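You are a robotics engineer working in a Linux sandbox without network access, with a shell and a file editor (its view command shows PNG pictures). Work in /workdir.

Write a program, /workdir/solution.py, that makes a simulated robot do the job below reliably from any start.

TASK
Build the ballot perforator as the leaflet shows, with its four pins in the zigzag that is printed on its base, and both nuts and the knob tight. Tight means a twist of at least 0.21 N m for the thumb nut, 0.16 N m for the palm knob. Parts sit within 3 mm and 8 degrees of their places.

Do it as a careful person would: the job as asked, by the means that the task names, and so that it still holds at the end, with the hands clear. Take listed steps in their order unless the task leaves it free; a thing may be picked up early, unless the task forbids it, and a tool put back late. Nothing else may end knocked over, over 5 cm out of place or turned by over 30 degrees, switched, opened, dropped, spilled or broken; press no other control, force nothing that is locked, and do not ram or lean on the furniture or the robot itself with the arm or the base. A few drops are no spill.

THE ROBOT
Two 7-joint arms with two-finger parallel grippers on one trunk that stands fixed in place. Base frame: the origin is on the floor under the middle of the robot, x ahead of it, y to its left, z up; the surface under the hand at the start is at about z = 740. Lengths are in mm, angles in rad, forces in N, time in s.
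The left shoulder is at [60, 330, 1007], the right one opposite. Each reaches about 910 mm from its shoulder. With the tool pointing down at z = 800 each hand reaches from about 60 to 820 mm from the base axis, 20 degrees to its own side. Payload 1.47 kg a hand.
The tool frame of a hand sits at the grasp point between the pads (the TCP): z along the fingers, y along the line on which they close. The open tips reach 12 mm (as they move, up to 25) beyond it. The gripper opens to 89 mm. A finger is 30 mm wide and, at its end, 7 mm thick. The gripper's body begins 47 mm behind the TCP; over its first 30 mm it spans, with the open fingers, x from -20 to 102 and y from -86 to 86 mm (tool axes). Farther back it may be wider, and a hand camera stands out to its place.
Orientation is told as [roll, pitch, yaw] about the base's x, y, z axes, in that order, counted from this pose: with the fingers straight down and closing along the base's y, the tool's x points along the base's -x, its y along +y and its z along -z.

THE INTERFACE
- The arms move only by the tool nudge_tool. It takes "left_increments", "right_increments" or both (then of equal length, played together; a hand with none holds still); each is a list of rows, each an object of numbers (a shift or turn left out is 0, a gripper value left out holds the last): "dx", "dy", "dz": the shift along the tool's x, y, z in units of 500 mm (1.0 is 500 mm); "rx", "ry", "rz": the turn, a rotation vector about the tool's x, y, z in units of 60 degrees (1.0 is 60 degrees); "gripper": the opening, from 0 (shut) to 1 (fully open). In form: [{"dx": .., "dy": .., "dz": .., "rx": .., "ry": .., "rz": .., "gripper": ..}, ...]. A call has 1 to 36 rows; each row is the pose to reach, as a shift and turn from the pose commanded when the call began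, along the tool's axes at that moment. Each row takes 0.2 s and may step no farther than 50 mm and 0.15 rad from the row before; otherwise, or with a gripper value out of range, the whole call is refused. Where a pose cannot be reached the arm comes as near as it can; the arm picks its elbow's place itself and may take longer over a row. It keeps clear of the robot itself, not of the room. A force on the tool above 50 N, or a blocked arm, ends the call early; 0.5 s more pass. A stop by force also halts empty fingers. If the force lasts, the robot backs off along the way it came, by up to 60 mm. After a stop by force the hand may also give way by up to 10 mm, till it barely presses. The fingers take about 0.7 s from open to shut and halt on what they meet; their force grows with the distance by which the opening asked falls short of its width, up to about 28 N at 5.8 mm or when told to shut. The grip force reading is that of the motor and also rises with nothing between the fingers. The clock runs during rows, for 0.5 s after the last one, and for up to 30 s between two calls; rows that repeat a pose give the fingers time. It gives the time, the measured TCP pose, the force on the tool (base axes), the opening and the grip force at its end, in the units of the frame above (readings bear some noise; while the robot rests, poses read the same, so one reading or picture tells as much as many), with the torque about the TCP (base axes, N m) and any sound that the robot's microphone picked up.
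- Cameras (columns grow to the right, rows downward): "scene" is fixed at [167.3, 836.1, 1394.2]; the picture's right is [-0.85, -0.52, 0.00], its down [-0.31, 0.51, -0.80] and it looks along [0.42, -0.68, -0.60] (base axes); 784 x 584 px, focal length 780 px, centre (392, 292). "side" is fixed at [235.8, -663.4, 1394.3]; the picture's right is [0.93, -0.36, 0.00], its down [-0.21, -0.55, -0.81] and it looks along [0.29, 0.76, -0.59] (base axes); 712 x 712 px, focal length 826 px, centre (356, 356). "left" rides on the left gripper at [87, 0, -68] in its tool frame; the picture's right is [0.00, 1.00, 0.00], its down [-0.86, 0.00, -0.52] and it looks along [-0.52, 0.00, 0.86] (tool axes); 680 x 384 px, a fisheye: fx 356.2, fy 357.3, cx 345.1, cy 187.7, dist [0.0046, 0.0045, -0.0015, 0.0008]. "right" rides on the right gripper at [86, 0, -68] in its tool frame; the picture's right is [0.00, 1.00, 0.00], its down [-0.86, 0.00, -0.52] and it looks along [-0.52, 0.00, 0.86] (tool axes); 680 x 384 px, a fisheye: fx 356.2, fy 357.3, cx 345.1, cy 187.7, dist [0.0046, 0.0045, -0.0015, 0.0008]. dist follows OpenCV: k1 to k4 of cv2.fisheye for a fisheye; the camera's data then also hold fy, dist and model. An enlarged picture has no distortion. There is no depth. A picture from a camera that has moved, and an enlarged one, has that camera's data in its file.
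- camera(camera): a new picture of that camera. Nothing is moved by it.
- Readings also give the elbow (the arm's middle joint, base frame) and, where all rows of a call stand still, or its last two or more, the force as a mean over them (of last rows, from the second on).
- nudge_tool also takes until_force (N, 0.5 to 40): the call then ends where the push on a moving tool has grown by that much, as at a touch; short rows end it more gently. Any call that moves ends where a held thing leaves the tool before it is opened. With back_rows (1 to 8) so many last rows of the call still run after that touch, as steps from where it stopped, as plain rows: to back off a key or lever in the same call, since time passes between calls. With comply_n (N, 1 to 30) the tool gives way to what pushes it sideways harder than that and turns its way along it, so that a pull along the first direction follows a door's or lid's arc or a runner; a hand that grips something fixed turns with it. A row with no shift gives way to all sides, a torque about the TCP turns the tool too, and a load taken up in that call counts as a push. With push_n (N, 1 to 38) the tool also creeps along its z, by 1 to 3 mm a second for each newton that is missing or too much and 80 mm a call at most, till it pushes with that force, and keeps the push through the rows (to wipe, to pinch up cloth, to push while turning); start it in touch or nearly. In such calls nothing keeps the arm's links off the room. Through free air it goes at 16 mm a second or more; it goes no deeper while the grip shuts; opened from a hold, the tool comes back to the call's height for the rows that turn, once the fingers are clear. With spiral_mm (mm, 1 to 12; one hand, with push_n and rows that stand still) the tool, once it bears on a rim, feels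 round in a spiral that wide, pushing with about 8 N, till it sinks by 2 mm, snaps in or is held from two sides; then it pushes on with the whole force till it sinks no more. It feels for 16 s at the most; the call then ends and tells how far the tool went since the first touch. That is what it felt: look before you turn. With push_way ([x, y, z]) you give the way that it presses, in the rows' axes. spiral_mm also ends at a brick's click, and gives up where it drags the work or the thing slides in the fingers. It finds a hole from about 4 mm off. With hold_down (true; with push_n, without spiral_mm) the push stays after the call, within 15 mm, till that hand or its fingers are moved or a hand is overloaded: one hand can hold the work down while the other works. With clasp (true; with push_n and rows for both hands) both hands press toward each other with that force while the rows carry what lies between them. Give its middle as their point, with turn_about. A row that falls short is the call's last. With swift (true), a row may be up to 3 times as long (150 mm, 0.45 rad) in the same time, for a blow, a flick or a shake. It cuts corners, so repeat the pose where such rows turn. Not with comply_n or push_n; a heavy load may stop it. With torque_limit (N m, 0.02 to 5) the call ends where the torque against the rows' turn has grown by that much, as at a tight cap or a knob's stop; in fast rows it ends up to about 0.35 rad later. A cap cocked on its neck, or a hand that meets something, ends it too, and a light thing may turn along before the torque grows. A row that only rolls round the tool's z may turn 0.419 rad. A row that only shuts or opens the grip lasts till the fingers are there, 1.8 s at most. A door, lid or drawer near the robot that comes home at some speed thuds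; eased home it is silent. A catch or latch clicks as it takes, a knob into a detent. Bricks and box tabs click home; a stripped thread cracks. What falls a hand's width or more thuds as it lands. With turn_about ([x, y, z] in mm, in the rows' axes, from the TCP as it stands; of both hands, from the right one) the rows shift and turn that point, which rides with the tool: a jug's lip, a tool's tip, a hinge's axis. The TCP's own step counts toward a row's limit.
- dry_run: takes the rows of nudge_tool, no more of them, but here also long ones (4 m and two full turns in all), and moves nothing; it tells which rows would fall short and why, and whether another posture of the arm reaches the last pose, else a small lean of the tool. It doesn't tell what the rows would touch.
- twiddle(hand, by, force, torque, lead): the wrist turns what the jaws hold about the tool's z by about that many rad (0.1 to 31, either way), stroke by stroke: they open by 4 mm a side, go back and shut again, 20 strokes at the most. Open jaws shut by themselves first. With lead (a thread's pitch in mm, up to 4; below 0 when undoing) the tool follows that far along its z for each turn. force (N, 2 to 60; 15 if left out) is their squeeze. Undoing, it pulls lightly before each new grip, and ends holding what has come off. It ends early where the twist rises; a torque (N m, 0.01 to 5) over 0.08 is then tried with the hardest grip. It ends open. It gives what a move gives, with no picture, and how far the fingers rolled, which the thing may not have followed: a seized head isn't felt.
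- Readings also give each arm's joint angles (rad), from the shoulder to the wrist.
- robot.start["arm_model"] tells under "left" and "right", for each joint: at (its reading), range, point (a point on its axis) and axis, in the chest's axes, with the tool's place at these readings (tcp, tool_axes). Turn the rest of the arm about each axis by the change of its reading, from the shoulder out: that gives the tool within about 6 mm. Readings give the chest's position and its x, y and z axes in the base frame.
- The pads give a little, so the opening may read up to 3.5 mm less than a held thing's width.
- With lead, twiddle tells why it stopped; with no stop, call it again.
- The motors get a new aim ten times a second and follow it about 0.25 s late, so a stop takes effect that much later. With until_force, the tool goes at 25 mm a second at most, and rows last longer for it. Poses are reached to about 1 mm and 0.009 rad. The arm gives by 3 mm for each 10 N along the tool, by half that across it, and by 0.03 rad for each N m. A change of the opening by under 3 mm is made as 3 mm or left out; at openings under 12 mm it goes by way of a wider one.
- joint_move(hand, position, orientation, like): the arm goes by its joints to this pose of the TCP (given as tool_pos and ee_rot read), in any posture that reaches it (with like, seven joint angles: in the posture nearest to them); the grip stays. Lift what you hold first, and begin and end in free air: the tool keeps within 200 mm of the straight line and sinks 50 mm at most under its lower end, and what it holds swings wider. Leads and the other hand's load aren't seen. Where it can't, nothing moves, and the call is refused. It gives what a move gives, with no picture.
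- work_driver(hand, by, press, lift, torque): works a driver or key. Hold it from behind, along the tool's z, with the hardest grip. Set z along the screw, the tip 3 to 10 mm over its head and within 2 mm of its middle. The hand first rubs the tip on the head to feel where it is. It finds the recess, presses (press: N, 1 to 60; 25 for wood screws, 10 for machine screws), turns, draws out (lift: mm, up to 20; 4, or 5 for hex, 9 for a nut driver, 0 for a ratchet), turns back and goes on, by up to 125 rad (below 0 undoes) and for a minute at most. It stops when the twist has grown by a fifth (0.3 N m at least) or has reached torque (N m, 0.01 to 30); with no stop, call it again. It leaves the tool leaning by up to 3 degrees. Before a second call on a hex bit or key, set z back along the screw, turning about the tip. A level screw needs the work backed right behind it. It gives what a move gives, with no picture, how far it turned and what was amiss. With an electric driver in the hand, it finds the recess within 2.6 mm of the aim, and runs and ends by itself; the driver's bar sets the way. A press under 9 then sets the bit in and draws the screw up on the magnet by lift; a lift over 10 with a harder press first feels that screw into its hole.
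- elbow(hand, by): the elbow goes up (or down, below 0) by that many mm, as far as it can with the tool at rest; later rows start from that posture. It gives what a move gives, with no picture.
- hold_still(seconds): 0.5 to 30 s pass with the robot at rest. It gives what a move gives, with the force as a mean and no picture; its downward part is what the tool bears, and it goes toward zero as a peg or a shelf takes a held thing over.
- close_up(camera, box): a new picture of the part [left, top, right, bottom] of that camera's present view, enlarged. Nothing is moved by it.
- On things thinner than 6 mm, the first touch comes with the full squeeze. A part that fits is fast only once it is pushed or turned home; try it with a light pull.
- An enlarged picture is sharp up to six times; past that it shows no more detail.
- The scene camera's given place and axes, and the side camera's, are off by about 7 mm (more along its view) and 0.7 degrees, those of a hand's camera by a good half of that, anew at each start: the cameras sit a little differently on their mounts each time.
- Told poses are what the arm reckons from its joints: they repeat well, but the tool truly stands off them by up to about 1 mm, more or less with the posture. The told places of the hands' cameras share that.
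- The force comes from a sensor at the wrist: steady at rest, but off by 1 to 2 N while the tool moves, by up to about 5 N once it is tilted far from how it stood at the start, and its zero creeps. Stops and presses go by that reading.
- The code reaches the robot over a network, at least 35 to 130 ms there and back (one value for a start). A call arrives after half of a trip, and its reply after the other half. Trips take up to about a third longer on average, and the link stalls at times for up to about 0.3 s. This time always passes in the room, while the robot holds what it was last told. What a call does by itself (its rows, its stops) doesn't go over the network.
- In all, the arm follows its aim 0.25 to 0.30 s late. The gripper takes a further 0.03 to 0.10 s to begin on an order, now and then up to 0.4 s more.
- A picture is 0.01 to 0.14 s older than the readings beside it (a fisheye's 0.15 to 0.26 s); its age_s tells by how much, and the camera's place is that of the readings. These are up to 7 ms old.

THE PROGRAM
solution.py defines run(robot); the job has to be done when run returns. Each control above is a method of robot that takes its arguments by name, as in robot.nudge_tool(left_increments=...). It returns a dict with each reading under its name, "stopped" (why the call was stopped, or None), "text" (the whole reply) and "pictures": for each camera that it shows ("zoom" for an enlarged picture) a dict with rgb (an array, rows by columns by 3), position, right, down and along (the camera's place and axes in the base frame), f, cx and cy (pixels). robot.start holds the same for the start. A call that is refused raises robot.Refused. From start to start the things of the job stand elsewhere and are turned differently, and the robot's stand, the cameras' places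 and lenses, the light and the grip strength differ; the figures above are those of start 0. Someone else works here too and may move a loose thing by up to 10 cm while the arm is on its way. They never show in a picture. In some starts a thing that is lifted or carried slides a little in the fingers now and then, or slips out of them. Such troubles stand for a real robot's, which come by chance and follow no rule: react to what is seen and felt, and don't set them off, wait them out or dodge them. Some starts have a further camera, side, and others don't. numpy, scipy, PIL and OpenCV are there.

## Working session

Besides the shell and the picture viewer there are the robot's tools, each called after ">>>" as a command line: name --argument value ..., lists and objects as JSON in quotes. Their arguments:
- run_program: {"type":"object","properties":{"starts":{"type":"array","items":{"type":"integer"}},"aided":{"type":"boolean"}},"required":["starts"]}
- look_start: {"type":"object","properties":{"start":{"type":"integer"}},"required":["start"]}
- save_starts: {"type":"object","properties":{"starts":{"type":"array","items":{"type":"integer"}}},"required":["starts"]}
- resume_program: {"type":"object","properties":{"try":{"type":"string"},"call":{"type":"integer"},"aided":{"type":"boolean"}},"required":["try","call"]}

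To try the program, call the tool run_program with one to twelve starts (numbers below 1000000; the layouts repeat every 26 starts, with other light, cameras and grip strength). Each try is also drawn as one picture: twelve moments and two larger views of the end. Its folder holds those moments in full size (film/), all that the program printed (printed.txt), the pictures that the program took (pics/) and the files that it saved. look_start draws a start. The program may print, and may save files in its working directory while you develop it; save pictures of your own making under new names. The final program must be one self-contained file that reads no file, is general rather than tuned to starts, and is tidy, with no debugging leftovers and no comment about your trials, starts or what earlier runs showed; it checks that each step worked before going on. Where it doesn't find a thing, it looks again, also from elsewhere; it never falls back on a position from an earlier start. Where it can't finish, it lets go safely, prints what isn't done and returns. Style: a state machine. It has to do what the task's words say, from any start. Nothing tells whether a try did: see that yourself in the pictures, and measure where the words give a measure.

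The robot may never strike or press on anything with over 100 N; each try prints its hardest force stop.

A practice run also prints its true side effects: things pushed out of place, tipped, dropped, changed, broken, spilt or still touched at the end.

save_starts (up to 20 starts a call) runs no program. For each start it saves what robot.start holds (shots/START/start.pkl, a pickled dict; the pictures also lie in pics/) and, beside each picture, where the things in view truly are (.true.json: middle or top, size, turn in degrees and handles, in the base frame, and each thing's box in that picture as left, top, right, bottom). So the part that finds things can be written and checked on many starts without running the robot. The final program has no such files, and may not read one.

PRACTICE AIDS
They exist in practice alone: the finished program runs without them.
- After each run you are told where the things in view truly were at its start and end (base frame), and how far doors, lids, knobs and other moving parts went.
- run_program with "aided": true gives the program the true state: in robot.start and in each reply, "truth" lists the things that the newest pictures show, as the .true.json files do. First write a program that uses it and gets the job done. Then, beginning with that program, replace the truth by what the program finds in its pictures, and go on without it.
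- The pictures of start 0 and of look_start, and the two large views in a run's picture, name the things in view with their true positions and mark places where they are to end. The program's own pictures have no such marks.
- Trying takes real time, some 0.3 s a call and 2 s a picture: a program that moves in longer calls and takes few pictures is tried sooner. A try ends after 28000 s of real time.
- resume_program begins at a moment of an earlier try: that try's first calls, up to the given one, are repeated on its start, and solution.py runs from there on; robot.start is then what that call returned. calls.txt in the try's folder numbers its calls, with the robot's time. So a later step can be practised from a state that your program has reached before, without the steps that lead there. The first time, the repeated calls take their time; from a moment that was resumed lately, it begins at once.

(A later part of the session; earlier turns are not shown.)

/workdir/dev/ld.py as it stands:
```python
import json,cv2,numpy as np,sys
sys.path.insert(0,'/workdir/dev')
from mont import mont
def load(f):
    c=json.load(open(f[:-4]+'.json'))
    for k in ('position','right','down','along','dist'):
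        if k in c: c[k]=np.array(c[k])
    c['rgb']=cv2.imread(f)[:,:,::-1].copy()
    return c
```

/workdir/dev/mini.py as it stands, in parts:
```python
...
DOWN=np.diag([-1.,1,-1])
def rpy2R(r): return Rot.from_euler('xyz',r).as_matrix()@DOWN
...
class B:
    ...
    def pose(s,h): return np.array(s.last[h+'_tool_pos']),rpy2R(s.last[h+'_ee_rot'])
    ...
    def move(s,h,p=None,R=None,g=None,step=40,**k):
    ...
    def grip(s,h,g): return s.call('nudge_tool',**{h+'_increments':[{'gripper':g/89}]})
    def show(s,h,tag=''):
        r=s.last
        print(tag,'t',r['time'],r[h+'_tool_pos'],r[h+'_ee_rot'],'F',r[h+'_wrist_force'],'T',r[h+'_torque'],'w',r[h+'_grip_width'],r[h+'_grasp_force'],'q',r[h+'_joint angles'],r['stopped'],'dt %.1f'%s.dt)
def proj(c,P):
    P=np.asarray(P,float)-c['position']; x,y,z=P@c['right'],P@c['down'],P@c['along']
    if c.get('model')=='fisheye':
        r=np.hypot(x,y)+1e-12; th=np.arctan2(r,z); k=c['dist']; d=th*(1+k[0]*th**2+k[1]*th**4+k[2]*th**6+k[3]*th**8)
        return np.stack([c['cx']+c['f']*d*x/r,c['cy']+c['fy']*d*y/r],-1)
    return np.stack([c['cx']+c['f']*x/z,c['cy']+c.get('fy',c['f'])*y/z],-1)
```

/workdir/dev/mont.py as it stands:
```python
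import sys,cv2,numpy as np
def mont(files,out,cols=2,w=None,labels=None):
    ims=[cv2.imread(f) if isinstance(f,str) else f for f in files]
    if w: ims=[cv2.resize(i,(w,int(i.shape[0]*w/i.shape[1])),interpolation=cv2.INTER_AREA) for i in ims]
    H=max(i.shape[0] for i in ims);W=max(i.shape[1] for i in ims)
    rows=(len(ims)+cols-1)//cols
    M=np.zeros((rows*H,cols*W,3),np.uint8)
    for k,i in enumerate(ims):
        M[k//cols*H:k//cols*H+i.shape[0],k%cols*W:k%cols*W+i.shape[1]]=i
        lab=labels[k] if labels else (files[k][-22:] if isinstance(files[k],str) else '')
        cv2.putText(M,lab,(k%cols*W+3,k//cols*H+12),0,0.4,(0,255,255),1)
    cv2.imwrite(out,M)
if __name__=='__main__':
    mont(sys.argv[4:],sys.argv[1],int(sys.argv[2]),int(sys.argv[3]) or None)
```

View /workdir/v/a.png

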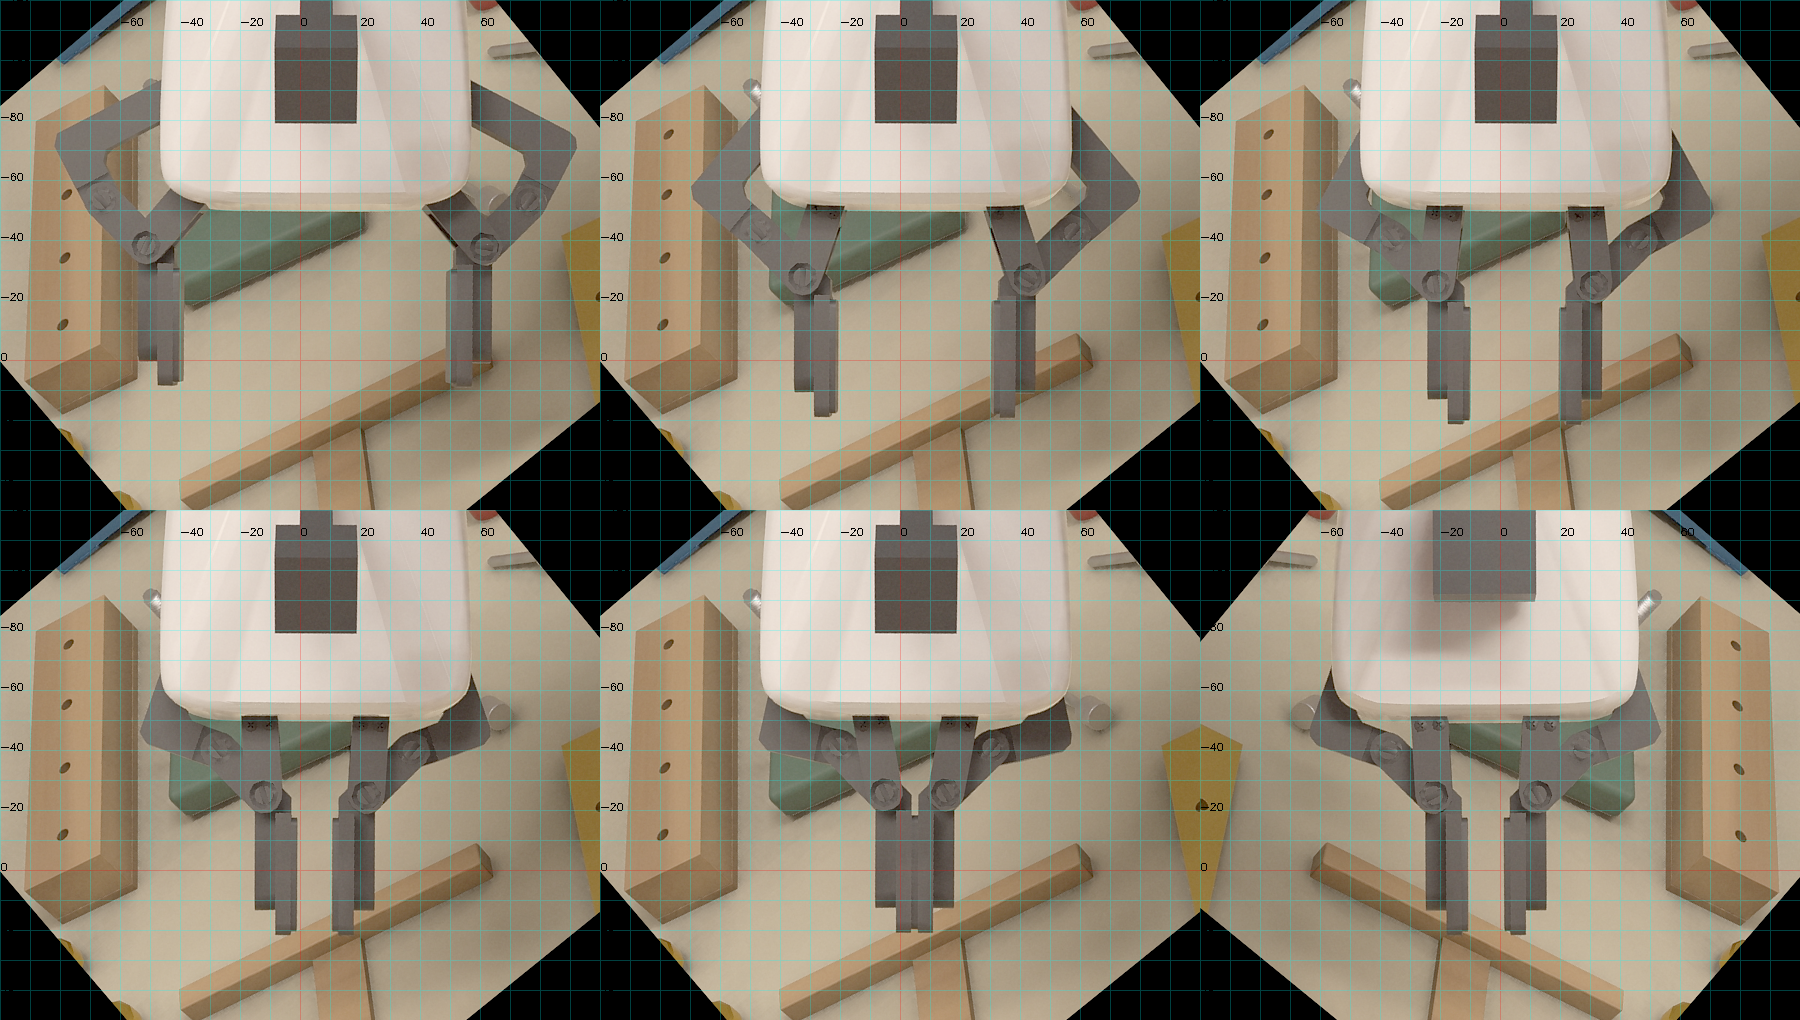

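View /workdir/v/b.png

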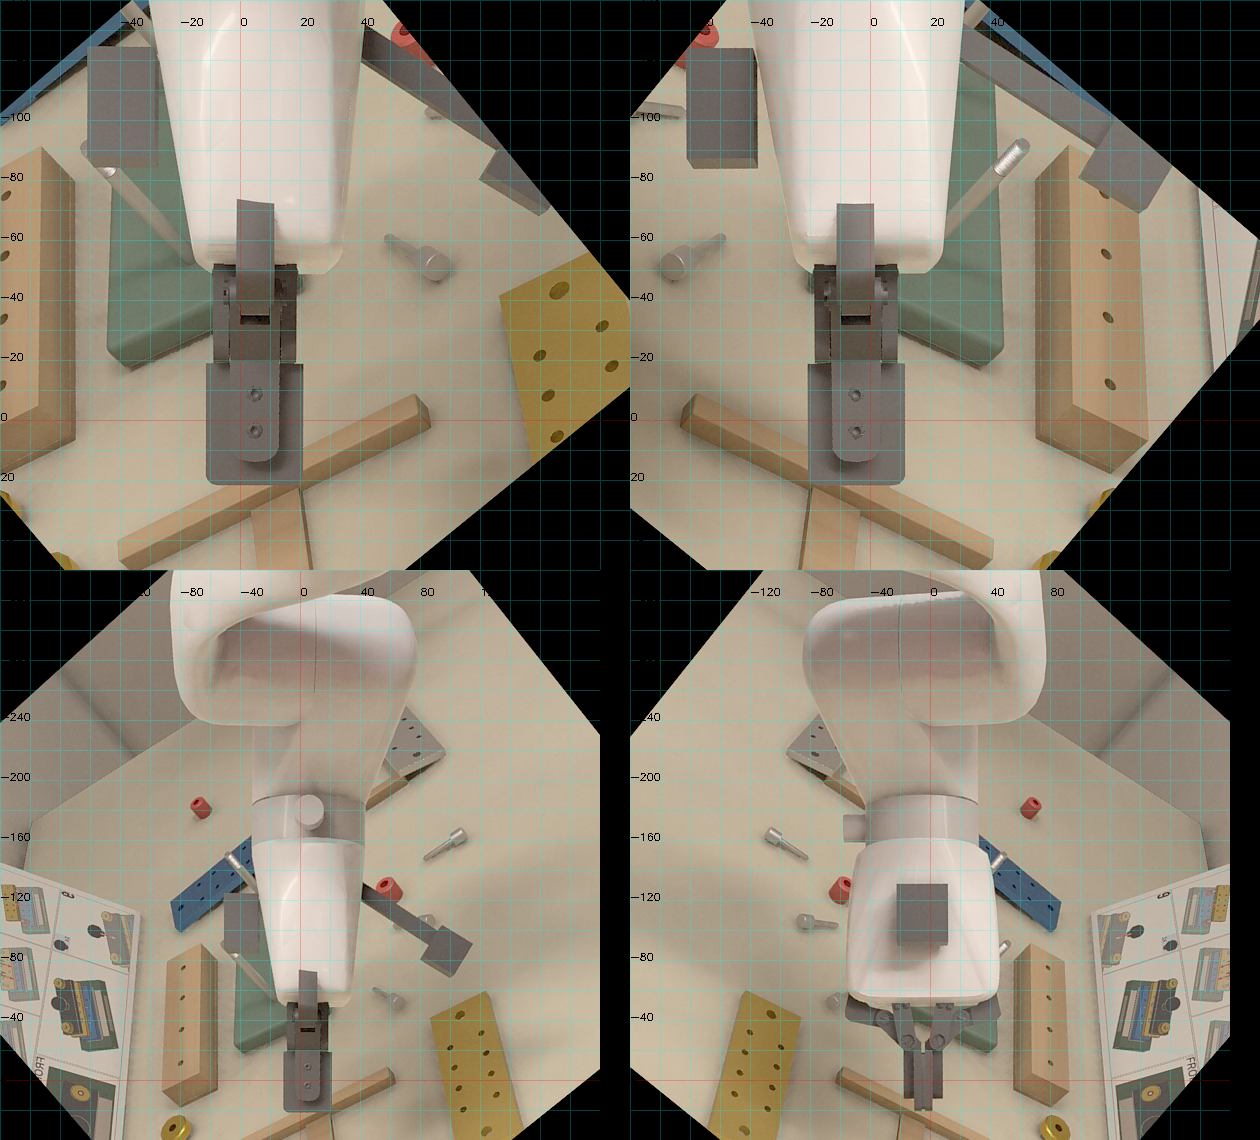

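```bash
cd /workdir && cat >> dev/mini.py <<'E'
def camnow(b,h):
    c=dict(b.r.start['pictures'][h]); p0=np.array(b.r.start[h+'_tool_pos']); R0=rpy2R(b.r.start[h+'_ee_rot']); p,R=b.pose(h)
    c['position']=p+R@R0.T@(c['position']-p0)
    for k in ('right','down','along'): c[k]=R@R0.T@c[k]
    return c
LOG=[]
def zoom(b,h,P,size,tag=''):
    c=camnow(b,h); u=proj(c,P); half=size/2/np.linalg.norm(np.array(P)-c['position'])*c['f']
    box=[int(max(0,u[0]-half)),int(max(0,u[1]-half)),int(min(680,u[0]+half)),int(min(384,u[1]+half))]
    z=b.r.close_up(camera=h,box=box)['pictures']['zoom']; z=dict(z); z['tool']=b.pose(h); z['tag']=tag; z['hand']=h; z['q']=b.last[h+'_joint angles']; z['w']=b.last[h+'_grip_width']; z['box']=box
    LOG.append(z); return z
def view(b,h,P,yaw,tilt,d):
    R=Rot.from_euler('z',yaw).as_matrix()@Rot.from_euler('y',tilt).as_matrix()@DOWN
    p=np.array(P)-R@(np.array([87,0,-68])+d*np.array([-.52,0,.856]))
    b.move(h,p,R); b.show(h)
E
cat > dev/e2.py <<'E'
def run(robot):
    b=B(robot)
    b.move('right',[350,-350,1050])
    T={'die':([465,421,753],180),'guide':([689,344,751],180),'sleeve':([503,186,750],50),'pin':([444,215,745],65),'base':([625,168,780],240),'block':([730,140,760],220)}
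    for k,(P,s) in T.items():
        for yaw,tilt in ((-0.1,0),(-1.0,0.0),(-0.5,0.5)):
            if k in('block','guide'): tilt=min(tilt,.2)
            view(b,'left',P,yaw,tilt,300 if k in('base','block') else 250); zoom(b,'left',P,s,k)
            if k=='base':
                zoom(b,'left',[637,228,835],50,'post');zoom(b,'left',[640,108,835],50,'post');zoom(b,'left',[590,168,755],150,'label')
    b.move('left',[300,450,1100],DOWN)
    T={'pinplate':([459,-66,744],180),'press':([668,-157,762],180),'nut':([716,-38,747],55),'knob':([782,-123,756],65)}
    for k,(P,s) in T.items():
        for yaw,tilt in ((0.5,0),(-0.8,0.0),(0,0.4)):
            if k in('nut','knob'): tilt=min(tilt,.1)
            view(b,'right',P,yaw,tilt,250); zoom(b,'right',P,s,k)
    for k,(P,s) in T.items():
        if k=='pinplate': continue
        view(b,'right',P,0.3,-0.6,230); zoom(b,'right',P,s,k)
    b.move('right',[400,-300,900],DOWN)
    for g in (89,52,20,0):
        b.grip('right',g); p,R=b.pose('right'); zoom(b,'right',p+R[:,2]*10,max(60,g+40),'fingers')
    pickle.dump(LOG,open('log.pkl','wb'))
E
cat dev/mini.py dev/e2.py > solution.py
```

```text
(no output)
```

>>> run_program --starts '[0]'

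```text
start 0: the program ran to its end; ended at 79 s after 86 calls; force stops 0; side effects: none; picture: runs/005_start0/film.png
truly, at the start (base frame, mm): perforator base middle [625.0, 168.0, 792.0], turned -88.0 degrees; die plate middle [465.0, 421.0, 753.0], turned 75.0 degrees; guide plate middle [689.0, 344.0, 751.0], turned 170.0 degrees; pin plate middle [459.0, -66.0, 744.0], turned -91.0 degrees; press plate middle [668.0, -157.0, 762.0], turned 83.0 degrees; marking pin middle [524.0, 60.0, 745.0], turned -33.0 degrees; marking pin middle [488.0, 134.0, 745.0], turned -59.0 degrees; marking pin middle [444.0, 215.0, 745.0], turned -90.0 degrees; marking pin middle [638.0, -291.0, 745.0], turned -136.0 degrees; buffer sleeve middle [503.0, 186.0, 750.0], turned -67.0 degrees; buffer sleeve middle [725.0, 503.0, 750.0], turned 179.0 degrees; thumb nut middle [750.0, 15.0, 747.0], turned 88.0 degrees; thumb nut middle [716.0, -38.0, 747.0], turned 148.0 degrees; palm knob middle [782.0, -123.0, 756.0], turned -147.0 degrees; plate rest middle [600.0, -97.0, 746.0], turned -92.0 degrees; plate rest middle [551.0, 401.0, 746.0], turned -97.0 degrees
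truly, at the end (base frame, mm): perforator base middle [625.0, 168.0, 792.0], turned -88.0 degrees; die plate middle [465.0, 421.0, 753.0], turned 75.0 degrees; guide plate middle [689.0, 344.0, 751.0], turned 170.0 degrees; pin plate middle [459.0, -66.0, 744.0], turned -91.0 degrees; press plate middle [668.0, -157.0, 762.0], turned 83.0 degrees; marking pin middle [524.0, 60.0, 745.0], turned -33.0 degrees; marking pin middle [488.0, 134.0, 745.0], turned -59.0 degrees; marking pin middle [444.0, 215.0, 745.0], turned -90.0 degrees; marking pin middle [638.0, -291.0, 745.0], turned -136.0 degrees; buffer sleeve middle [503.0, 186.0, 750.0], turned -67.0 degrees; buffer sleeve middle [725.0, 503.0, 750.0], turned 179.0 degrees; thumb nut middle [750.0, 15.0, 747.0], turned 88.0 degrees; thumb nut middle [716.0, -38.0, 747.0], turned 148.0 degrees; palm knob middle [782.0, -123.0, 756.0], turned -147.0 degrees; plate rest middle [600.0, -97.0, 746.0], turned -92.0 degrees; plate rest middle [551.0, 401.0, 746.0], turned -97.0 degrees
-0.05, -0.01] w 88.7 0.1 q [0.833, -0.01, -0.239, 2.286, -0.009, 0.869, -3.044] None dt 1.4
 t 47.4 [429.1, -35.0, 890.0] [0.002, 0.002, -0.801] F [-0.3, -0.4, 0.0] T [0.06, -0.05, 0.0] w 88.7 0.0 q [0.864, 0.103, -0.195, 2.155, 0.028, 0.883, -1.686] None dt 1.3
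 t 49.4 [476.4, -65.7, 896.0] [0.005, 0.4, 0.002] F [-0.6, 1.2, -0.2] T [-0.15, -0.08, 0.06] w 88.7 0.1 q [0.635, 0.433, -0.188, 1.658, 0.255, 1.428, -2.777] None dt 1.1
 t 51.3 [630.2, -179.2, 908.3] [-0.004, -0.002, 0.503] F [-0.2, -0.4, -0.4] T [0.05, -0.04, -0.01] w 88.7 0.2 q [-0.429, 0.634, 0.899, 1.588, -0.529, 1.176, -3.061] None dt 1.0
 t 54.0 [638.6, -125.5, 908.3] [-0.004, 0.004, -0.81] F [-0.1, -0.3, 0.4] T [0.05, -0.03, -0.01] w 88.7 0.1 q [-0.127, 0.63, 0.635, 1.457, -0.382, 1.185, -1.772] None dt 1.4
 t 55.9 [670.5, -148.1, 910.3] [-0.035, 0.285, -0.237] F [-0.2, 0.5, 0.2] T [-0.06, -0.03, 0.01] w 88.7 0.0 q [0.14, 1.169, 0.538, 0.401, -0.36, 1.878, -2.543] None dt 1.2
 t 58.0 [678.3, -57.7, 894.3] [0.0, -0.003, 0.501] F [-0.1, -0.1, 0.1] T [0.03, -0.01, -0.01] w 88.7 0.1 q [0.005, 0.955, 0.799, 1.037, -0.639, 1.372, -2.957] None dt 1.2
 t 60.6 [686.1, -8.2, 892.7] [0.002, -0.002, -0.801] F [0.1, -1.0, -0.1] T [0.11, 0.01, -0.01] w 88.7 0.0 q [0.279, 1.075, 0.557, 0.688, -0.487, 1.464, -1.716] None dt 1.4
 t 62.3 [686.1, -28.7, 895.2] [-0.009, 0.068, -0.256] F [-0.1, -0.2, -0.4] T [0.03, -0.02, -0.01] w 88.7 0.1 q [0.328, 1.206, 0.564, 0.394, -0.482, 1.651, -2.347] None dt 1.0
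 t 64.3 [735.6, -129.1, 900.1] [0.005, 0.012, 0.396] F [-0.3, 0.4, -0.2] T [-0.05, -0.05, 0.0] w 88.7 0.0 q [0.105, 1.243, 0.986, 0.424, -0.908, 1.662, -3.081] None dt 1.2
 t 65.5 [736.0, -124.9, 900.6] [0.003, 0.007, 0.246] F [-0.1, 0.3, 0.0] T [-0.04, -0.03, 0.0] w 88.7 0.1 q [0.145, 1.253, 0.93, 0.368, -0.866, 1.663, -2.948] None dt 0.8
 t 66.3 [736.1, -125.0, 900.3] [0.003, 0.007, 0.237] F [-0.3, 0.2, -0.2] T [-0.02, -0.05, 0.0] w 88.7 0.0 q [0.145, 1.253, 0.93, 0.368, -0.866, 1.663, -2.941] None dt 0.5
 t 69.1 [574.2, -185.7, 849.7] [0.0, -0.597, 0.302] F [0.3, -0.9, -0.6] T [0.09, 0.0, 0.07] w 88.7 0.1 q [-0.974, 0.55, 1.157, 2.292, -1.611, 0.312, -1.963] None dt 1.6
 t 71.6 [619.8, -68.7, 835.3] [0.002, -0.602, 0.297] F [0.3, -1.1, -0.3] T [0.11, 0.02, 0.09] w 88.7 0.0 q [-0.532, 0.778, 1.047, 1.995, -1.635, 0.557, -1.862] None dt 1.3
 t 72.8 [687.1, -152.6, 844.7] [0.005, -0.602, 0.297] F [0.4, -0.6, -0.6] T [0.07, 0.01, 0.05] w 88.7 0.1 q [-0.661, 0.862, 1.031, 1.873, -1.499, 0.497, -2.19] None dt 0.7
```

```bash
cd /workdir && cat > /tmp/a.py <<'E'
import sys; sys.path.insert(0,'dev')
from ld import *; import pickle
L=pickle.load(open('runs/005_start0/log.pkl','rb'))
print([(i,z['tag'],int(z['f'])) for i,z in enumerate(L)])
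def m(ix,out,cols=3,w=None): mont([L[i]['rgb'][:,:,::-1] for i in ix],out,cols,w,[str(i)+L[i]['tag'] for i in ix])
m([0,2,4,7,9,11,12,13,19,24,27,30],'v/a.png',4,500)
m([33,36,39,40,41,42,43,44],'v/b.png',4,500)
E
python3 /tmp/a.py
```

```text
[(0, 'die', 859), (1, 'die', 848), (2, 'die', 854), (3, 'guide', 856), (4, 'guide', 848), (5, 'guide', 846), (6, 'sleeve', 2536), (7, 'sleeve', 2536), (8, 'sleeve', 2536), (9, 'pin', 2536), (10, 'pin', 2536), (11, 'pin', 2536), (12, 'base', 755), (13, 'post', 2536), (14, 'post', 2536), (15, 'label', 1288), (16, 'base', 748), (17, 'post', 2536), (18, 'post', 2536), (19, 'label', 1312), (20, 'base', 736), (21, 'post', 2536), (22, 'post', 2536), (23, 'label', 1323), (24, 'block', 841), (25, 'block', 826), (26, 'block', 830), (27, 'pinplate', 859), (28, 'pinplate', 855), (29, 'pinplate', 857), (30, 'press', 856), (31, 'press', 855), (32, 'press', 839), (33, 'nut', 2536), (34, 'nut', 2536), (35, 'nut', 2536), (36, 'knob', 2536), (37, 'knob', 2536), (38, 'knob', 2536), (39, 'press', 768), (40, 'nut', 2536), (41, 'knob', 2367), (42, 'fingers', 480), (43, 'fingers', 718), (44, 'fingers', 1141), (45, 'fingers', 1141)]
```

View /workdir/v/a.png

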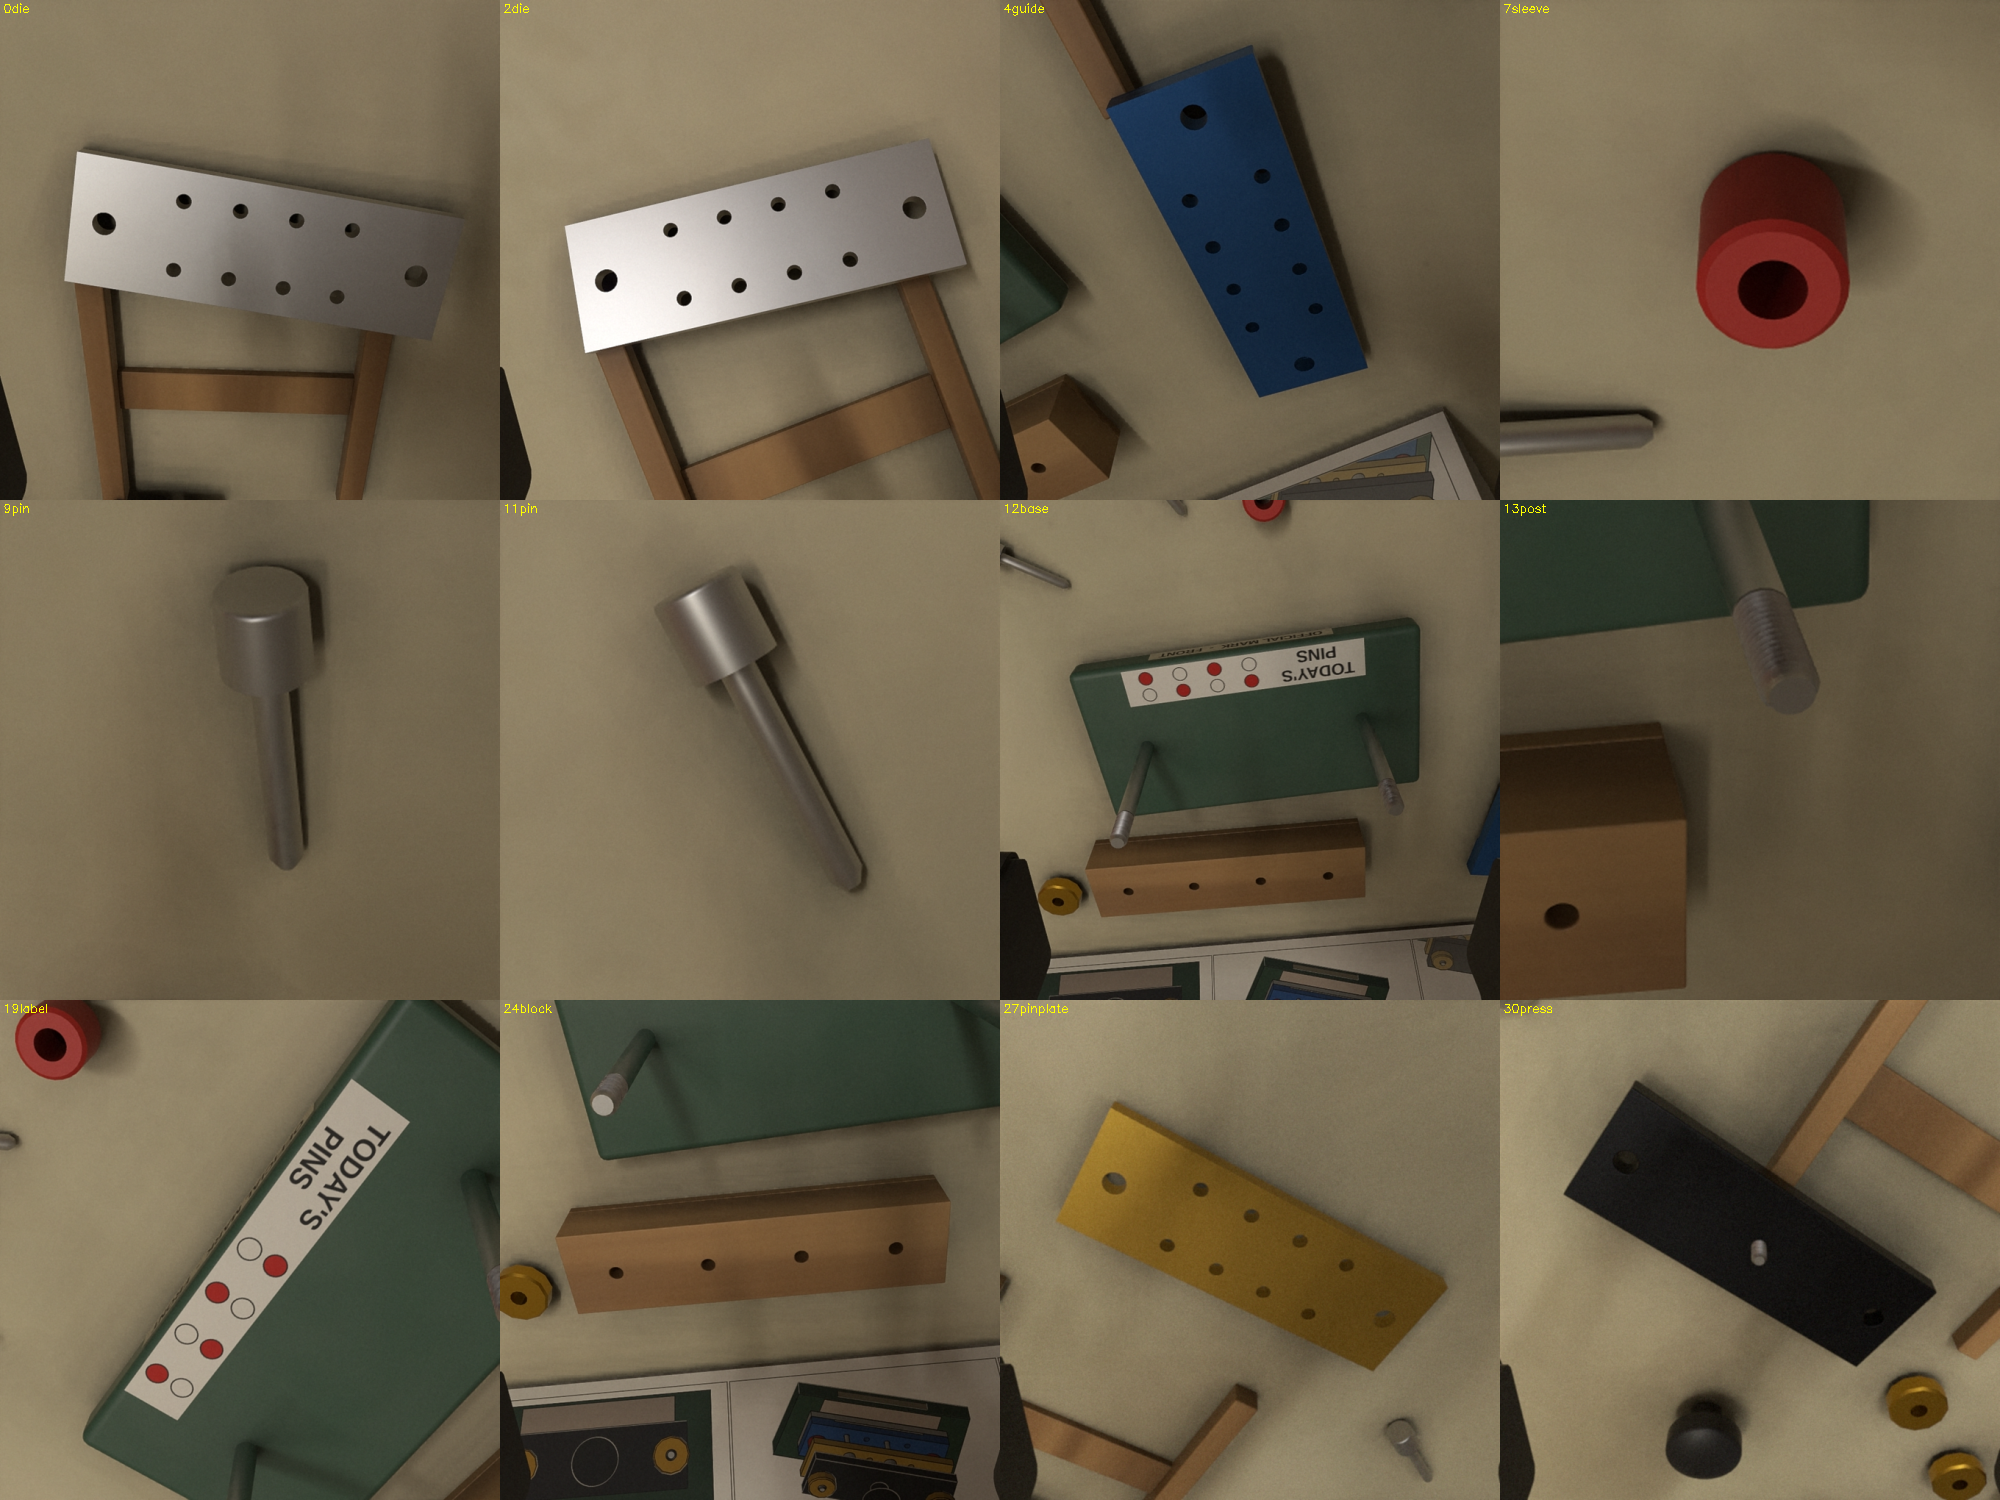

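View /workdir/v/b.png

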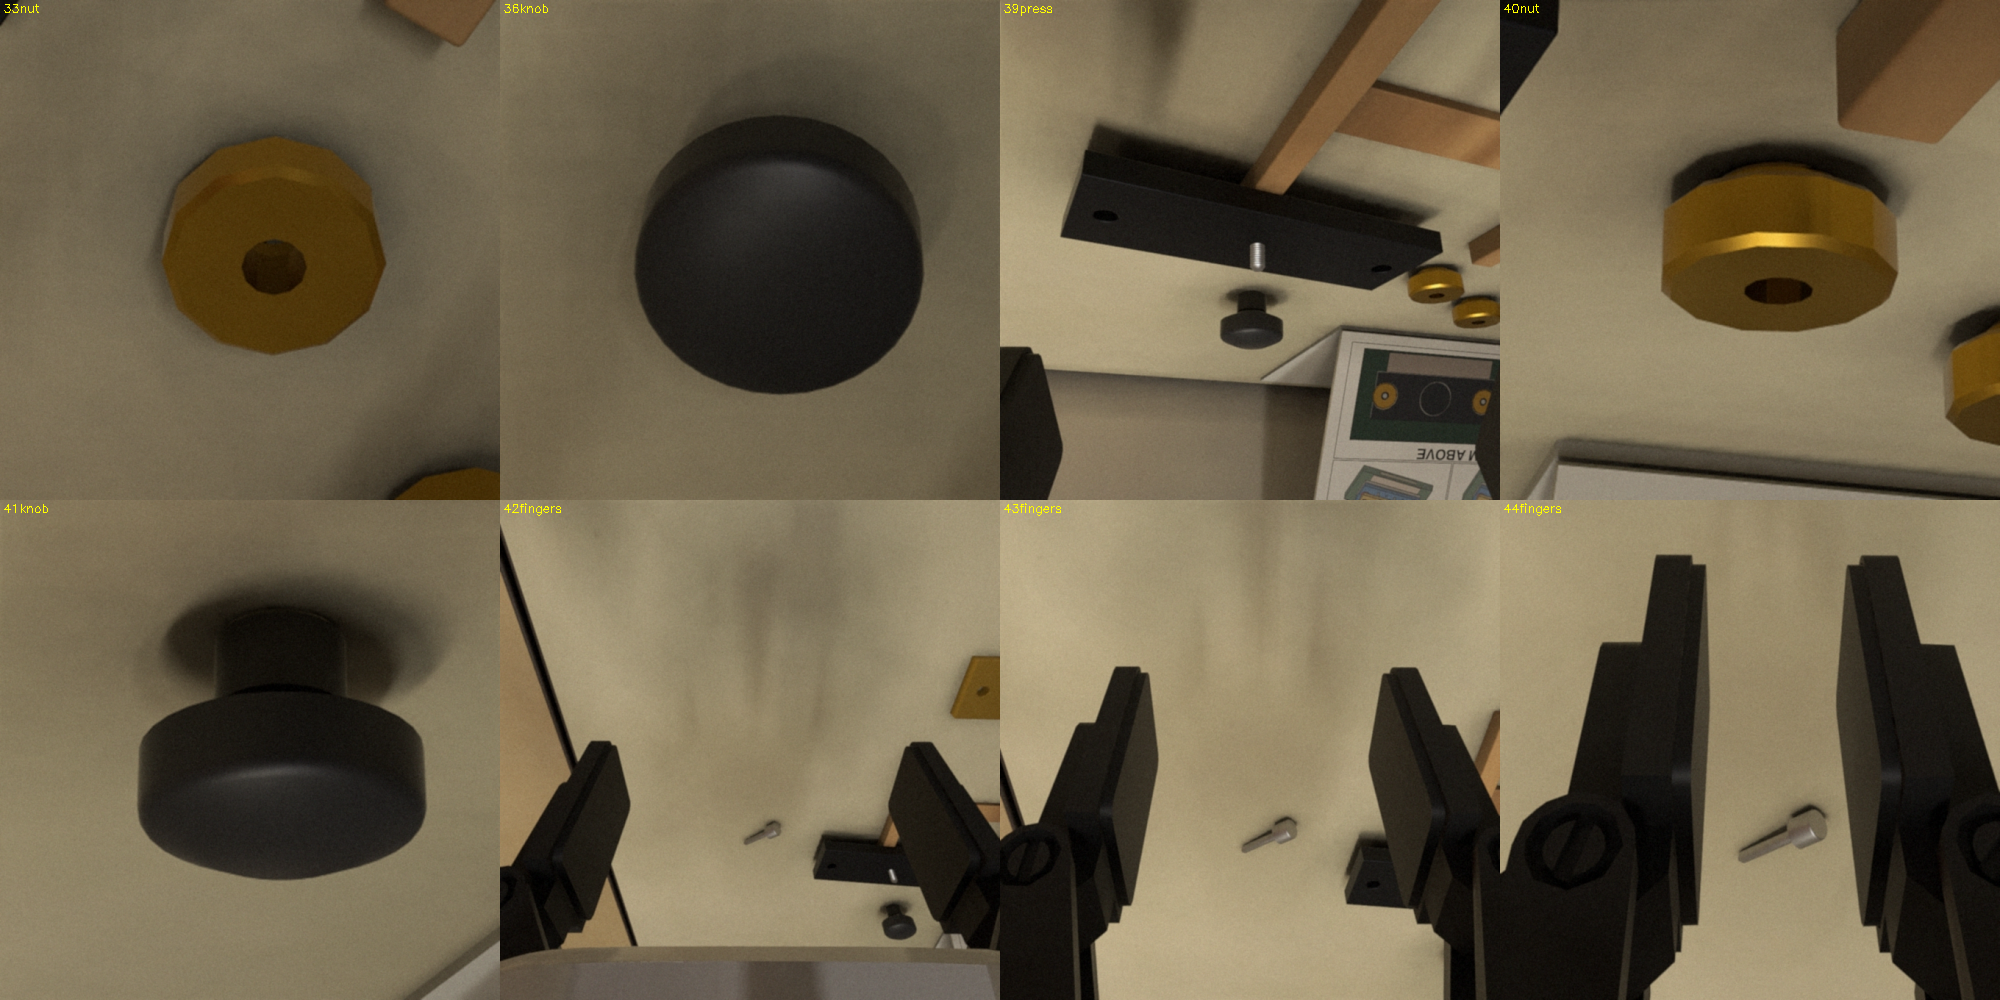

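```bash
cd /workdir && mkdir -p src && cat > src/00_head.py <<'E'
"""Builds the ballot perforator: three plates, two sleeves, four pins, press plate, two nuts and the knob.

The hand cameras are calibrated on the base, the parts are found by colour and measured by fitting their
outlines, and every grip is planned against a model of the arms and of what stands on the table.
A state machine (class Job, at the end) takes the parts in the leaflet's order and checks each step.
Lengths are in mm, angles in rad; a pose is a 4 x 4 matrix.
"""
import itertools
from dataclasses import dataclass, field

import cv2
import numpy as np
from scipy import ndimage
from scipy.spatial.transform import Rotation

E
cat > src/10_geometry.py <<'E'
# ---------------------------------------------------------------------------------------------- poses

X, Y, Z = np.eye(3)
DOWN = np.diag([-1.0, 1.0, -1.0])
HANDS = ("left", "right")
rad = np.radians


def norm(v):
    return np.sqrt(np.einsum("...i,...i->...", v, v))


def unit(v):
    return v / (norm(v)[..., None] + 1e-12)


def wrap(angle):
    return (angle + np.pi) % (2 * np.pi) - np.pi


def turn(axis, angle):
    """Rotation about a unit axis, for one angle or an array of them."""
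    k = np.array([[0, -axis[2], axis[1]], [axis[2], 0, -axis[0]], [-axis[1], axis[0], 0]])
    a = np.asarray(angle, float)[..., None, None]
    return np.eye(3) + np.sin(a) * k + (1 - np.cos(a)) * (k @ k)


def pose(position=(0, 0, 0), rotation=np.eye(3)):
    position = np.asarray(position, float)
    out = np.zeros(np.broadcast_shapes(position.shape[:-1], rotation.shape[:-2]) + (4, 4))
    out[..., :3, :3], out[..., :3, 3], out[..., 3, 3] = rotation, position, 1
    return out


def spin(axis, angle, about=(0, 0, 0)):
    """The pose that turns about an axis through a point."""
    rotation, about = turn(axis, angle), np.asarray(about, float)
    return pose(about - rotation @ about, rotation)


def inv(p):
    rotation = np.swapaxes(p[..., :3, :3], -1, -2)
    return pose(-np.einsum("...ij,...j->...i", rotation, p[..., :3, 3]), rotation)


def carry(p, points):
    """Points given in the frame of a pose (or of a stack of poses), in the outer frame."""
    points = np.asarray(points, float)
    return points @ np.swapaxes(p[..., :3, :3], -1, -2) + (p[..., None, :3, 3] if points.ndim > 1 else p[..., :3, 3])


def place(p):
    return p[..., :3, 3]


def raised(p, height):
    return pose(Z * height) @ p


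def rotvec(p):
    return Rotation.from_matrix(p[:3, :3]).as_rotvec()


def twist(six):
    """The pose of a shift and a rotation vector."""
    return pose(six[:3], Rotation.from_rotvec(six[3:]).as_matrix())


def angle_between(a, b):
    return np.arccos(np.clip(np.sum(unit(a) * unit(b), -1), -1, 1))


def heading(v):
    return np.arctan2(v[..., 1], v[..., 0])


def swing(a, b):
    """The least rotation that takes direction a to direction b."""
    return turn(unit(np.cross(a, b)), angle_between(a, b))


def grid(*axes):
    return np.stack(np.meshgrid(*axes, indexing="ij"), -1).reshape(-1, len(axes)).astype(float)


E
cat > src/20_arm.py <<'E'
# ---------------------------------------------------------------------------------------------- kinematics

def angle_about(axis, a, b):
    return np.arctan2(np.cross(a, b) @ axis, np.sum(a * b, -1) - (a @ axis) * (b @ axis))


def two_angles(first, second, a, b, branch):
    """Angles about two square axes, the second one applied first, that take vector a to vector b."""
    u, v = np.broadcast_arrays(b @ first, a @ second)
    rest = np.sum(b * b, -1) - u * u - v * v
    middle = (u[:, None] * first + v[:, None] * second
              + (branch * np.sqrt(np.maximum(rest, 0)))[:, None] * np.cross(first, second))
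    return angle_about(first, middle, b), angle_about(second, a, middle), rest >= 0


class Kinematics:
    """One arm, from the robot's own description of its joints."""

    ROLLS = np.arange(-2.9, 2.91, 0.05)

    def __init__(self, model, chest):
        self.at, self.limits = np.array(model["at"]), np.array(model["range"])
        self.points = carry(chest, model["point"])
        self.axes = unit(np.array(model["axis"]) @ chest[:3, :3].T)
        self.tool = chest @ pose(model["tcp"], np.array(model["tool_axes"]).T)
        self.shoulder, self.wrist = self.points[1], self.points[5]
        upper, fore = self.shoulder - self.points[3], self.wrist - self.points[3]
        self.upper, self.fore = norm(upper), norm(fore)
        self.straight = wrap(self.at[3] + angle_about(self.axes[3], fore, -upper))

    def link(self, joint, angle):
        return spin(self.axes[joint], angle - self.at[joint], self.points[joint])

    def forward(self, q):
        """Tool poses, elbows and wrists of postures."""
        frames = list(itertools.accumulate((self.link(j, q[..., j]) for j in range(7)), np.matmul))
        return frames[6] @ self.tool, carry(frames[2], self.points[3]), carry(frames[3], self.wrist)

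    def solutions(self, tools):
        """All postures (sampled over the last joint) that reach the tool poses, and whose pose each one is."""
        hand = (tools @ inv(self.tool))[:, None] @ inv(self.link(6, self.ROLLS))
        reach = norm(carry(hand, self.wrist) - self.shoulder)
        bend = (reach ** 2 - self.upper ** 2 - self.fore ** 2) / (2 * self.upper * self.fore)
        index, roll = np.nonzero((bend < np.cos(0.16)) & (bend > -0.9))
        index, roll, branch = np.tile(index, 2), np.tile(roll, 2), np.repeat([1.0, -1.0], len(index))
        hand, q4 = hand[index, roll], self.straight + np.arccos(bend[index, roll])
        elbow = self.link(3, q4)
        d5, d6, ok = two_angles(self.axes[4], self.axes[5], carry(inv(hand), self.shoulder) - self.wrist,
                                carry(inv(elbow), self.shoulder) - self.wrist, branch)
        index, roll, hand, elbow, q4, d5, d6 = (a[ok] for a in (index, roll, hand, elbow, q4, d5, d6))
        outer = elbow[:, :3, :3] @ turn(self.axes[4], d5) @ turn(self.axes[5], d6)
        ball = hand[:, :3, :3] @ np.swapaxes(outer, 1, 2)
        postures = []
        for side in (1.0, -1.0):
            d1, d2, _ = two_angles(self.axes[0], self.axes[1], self.axes[2], ball @ self.axes[2], side)
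            rest = np.swapaxes(turn(self.axes[0], d1) @ turn(self.axes[1], d2), 1, 2) @ ball
            d3 = angle_about(self.axes[2], self.axes[3], rest @ self.axes[3])
            postures.append(self.at + np.stack([d1, d2, d3, q4 - self.at[3], d5, d6, self.ROLLS[roll] - self.at[6]], 1))
        return wrap(np.concatenate(postures)), np.tile(index, 2)

    def strain(self, q):
        """How awkward postures are: infinite near a joint's limit, low with the elbow up and bent."""
        margin = np.minimum(q - self.limits[:, 0], self.limits[:, 1] - q)
        cost = (0.6 * q[..., 2] ** 2 + 0.15 * q[..., 4] ** 2 + 6 * np.sum(np.maximum(0.5 - margin, 0) ** 2, -1)
                + 5 * np.maximum(self.straight + 0.6 - q[..., 3], 0) ** 2 + 4 * np.maximum(q[..., 5] - 2.1, 0) ** 2
                + 0.5 * np.exp(-(q[..., 5] / 0.25) ** 2))
        return np.where((margin.min(-1) > 0.12) & (np.abs(q[..., 2]) < 1.9) & (q[..., 5] < 2.6), cost, np.inf)

    def postures(self, tools, near=None, pull=0.0):
        """The best posture for each tool pose and its cost (infinite where there is none)."""
        q, index = self.solutions(tools)
        cost = self.strain(q)
        if near is not None:
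            cost = cost + pull * np.sum((q - np.broadcast_to(near, (len(tools), 7))[index]) ** 2, 1)
        best, least = np.zeros((len(tools), 7)), np.full(len(tools), np.inf)
        order = np.argsort(-cost)
        best[index[order]], least[index[order]] = q[order], cost[order]
        return best, least


E
cat > dev/build.sh <<'E'
#!/bin/bash
# builds dev/lib.py (for offline use) and, with arguments, solution.py = src + the given files
cd /workdir; cat src/*.py > dev/lib.py
if [ "$1" = final ]; then cat src/*.py > solution.py; elif [ -n "$1" ]; then cat src/*.py "$@" > solution.py; fi
E
chmod +x dev/build.sh; dev/build.sh
cat > /tmp/a.py <<'E'
import sys,pickle,time; sys.path.insert(0,'dev')
from lib import *
np.set_printoptions(precision=3,suppress=True,linewidth=150)
s=pickle.load(open('shots/0/start.pkl','rb'))
chest=pose(s['chest position'],np.array(s['chest axes']).T)
for h in HANDS:
    k=Kinematics(s['arm_model'][h],chest); print(k.straight,k.upper,k.fore)
    if h=='right':
        T=k.forward(np.array([1.597, 0.562, -0.962, 2.021, -0.602, 1.077, 1.246]))[0]; print(place(T),Rotation.from_matrix(T[:3,:3]@DOWN).as_euler('xyz'),'[520.1, -149.8, 900.0] [0.869, 0.569, -3.079]')
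    T=pose([600,140,800],turn(Z,np.linspace(-np.pi,np.pi,13))@DOWN)
    q,c=k.postures(T); print(np.c_[q,c,norm(place(k.forward(q)[0])-place(T))])
    T=pose([600,140,800],turn(Z,np.linspace(-np.pi,np.pi,1000))@DOWN)
    t=time.time(); k.postures(T); print(time.time()-t)
E
python3 /tmp/a.py
```

```text
0.3999154300852559 297.6435848436959 351.16001906270134
[[ 0.317  0.546  0.024  1.797 -0.018  0.799  0.35   0.     0.035]
 [ 0.361  0.546 -0.026  1.797  0.018  0.799  0.85   0.     0.033]
 [ 0.311  0.546  0.03   1.797 -0.022  0.799  1.4    0.001  0.033]
 [ 0.355  0.546 -0.019  1.797  0.014  0.799  1.9    0.     0.031]
 [ 0.306  0.546  0.036  1.797 -0.026  0.799  2.45   0.001  0.032]
 [ 0.795  0.617 -0.526  1.783  0.397  0.849  2.7    0.317  0.017]
 [ 0.057  0.57   0.319  1.792 -0.235  0.816 -2.65   0.124  0.042]
 [ 0.376  0.546 -0.043  1.797  0.031  0.799 -2.3    0.001  0.033]
 [ 0.327  0.545  0.012  1.797 -0.009  0.799 -1.75   0.     0.034]
 [ 0.371  0.546 -0.038  1.797  0.027  0.799 -1.25   0.001  0.032]
 [ 0.322  0.546  0.018  1.797 -0.013  0.799 -0.7    0.     0.034]
 [ 0.366  0.546 -0.032  1.797  0.023  0.799 -0.2    0.001  0.033]
 [ 0.317  0.546  0.024  1.797 -0.018  0.799  0.35   0.     0.035]]
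0.5233917236328125
0.3998405916933785 297.62792281192446 351.15640297266066
[ 520.24  -150.258  900.133] [ 0.869  0.57  -3.079] [520.1, -149.8, 900.0] [0.869, 0.569, -3.079]
[[ 0.736  1.166 -0.052  0.705  0.05   1.271  0.7    0.437  0.051]
 [ 0.707  1.166  0.025  0.705 -0.024  1.271  0.2    0.436  0.049]
 [ 0.739  1.167 -0.062  0.705  0.06   1.271 -0.35   0.439  0.051]
 [ 0.711  1.166  0.015  0.705 -0.015  1.271 -0.85   0.434  0.049]
 [ 0.743  1.167 -0.071  0.705  0.069  1.271 -1.4    0.437  0.051]
 [ 0.714  1.165  0.006  0.707 -0.006  1.27  -1.9    0.43   0.049]
 [ 0.746  1.166 -0.08   0.707  0.077  1.271 -2.45   0.434  0.051]
 [ 0.537  1.215  0.515  0.688 -0.497  1.319 -2.8    1.046  0.037]
 [ 0.85   1.191 -0.371  0.697  0.358  1.296  2.7    0.688  0.059]
 [ 0.7    1.165  0.043  0.707 -0.042  1.27   2.3    0.43   0.048]
 [ 0.732  1.166 -0.043  0.706  0.041  1.27   1.75   0.432  0.05 ]
 [ 0.704  1.166  0.034  0.706 -0.033  1.271  1.25   0.434  0.048]
 [ 0.736  1.166 -0.052  0.705  0.05   1.271  0.7    0.437  0.051]]
0.10224747657775879
```

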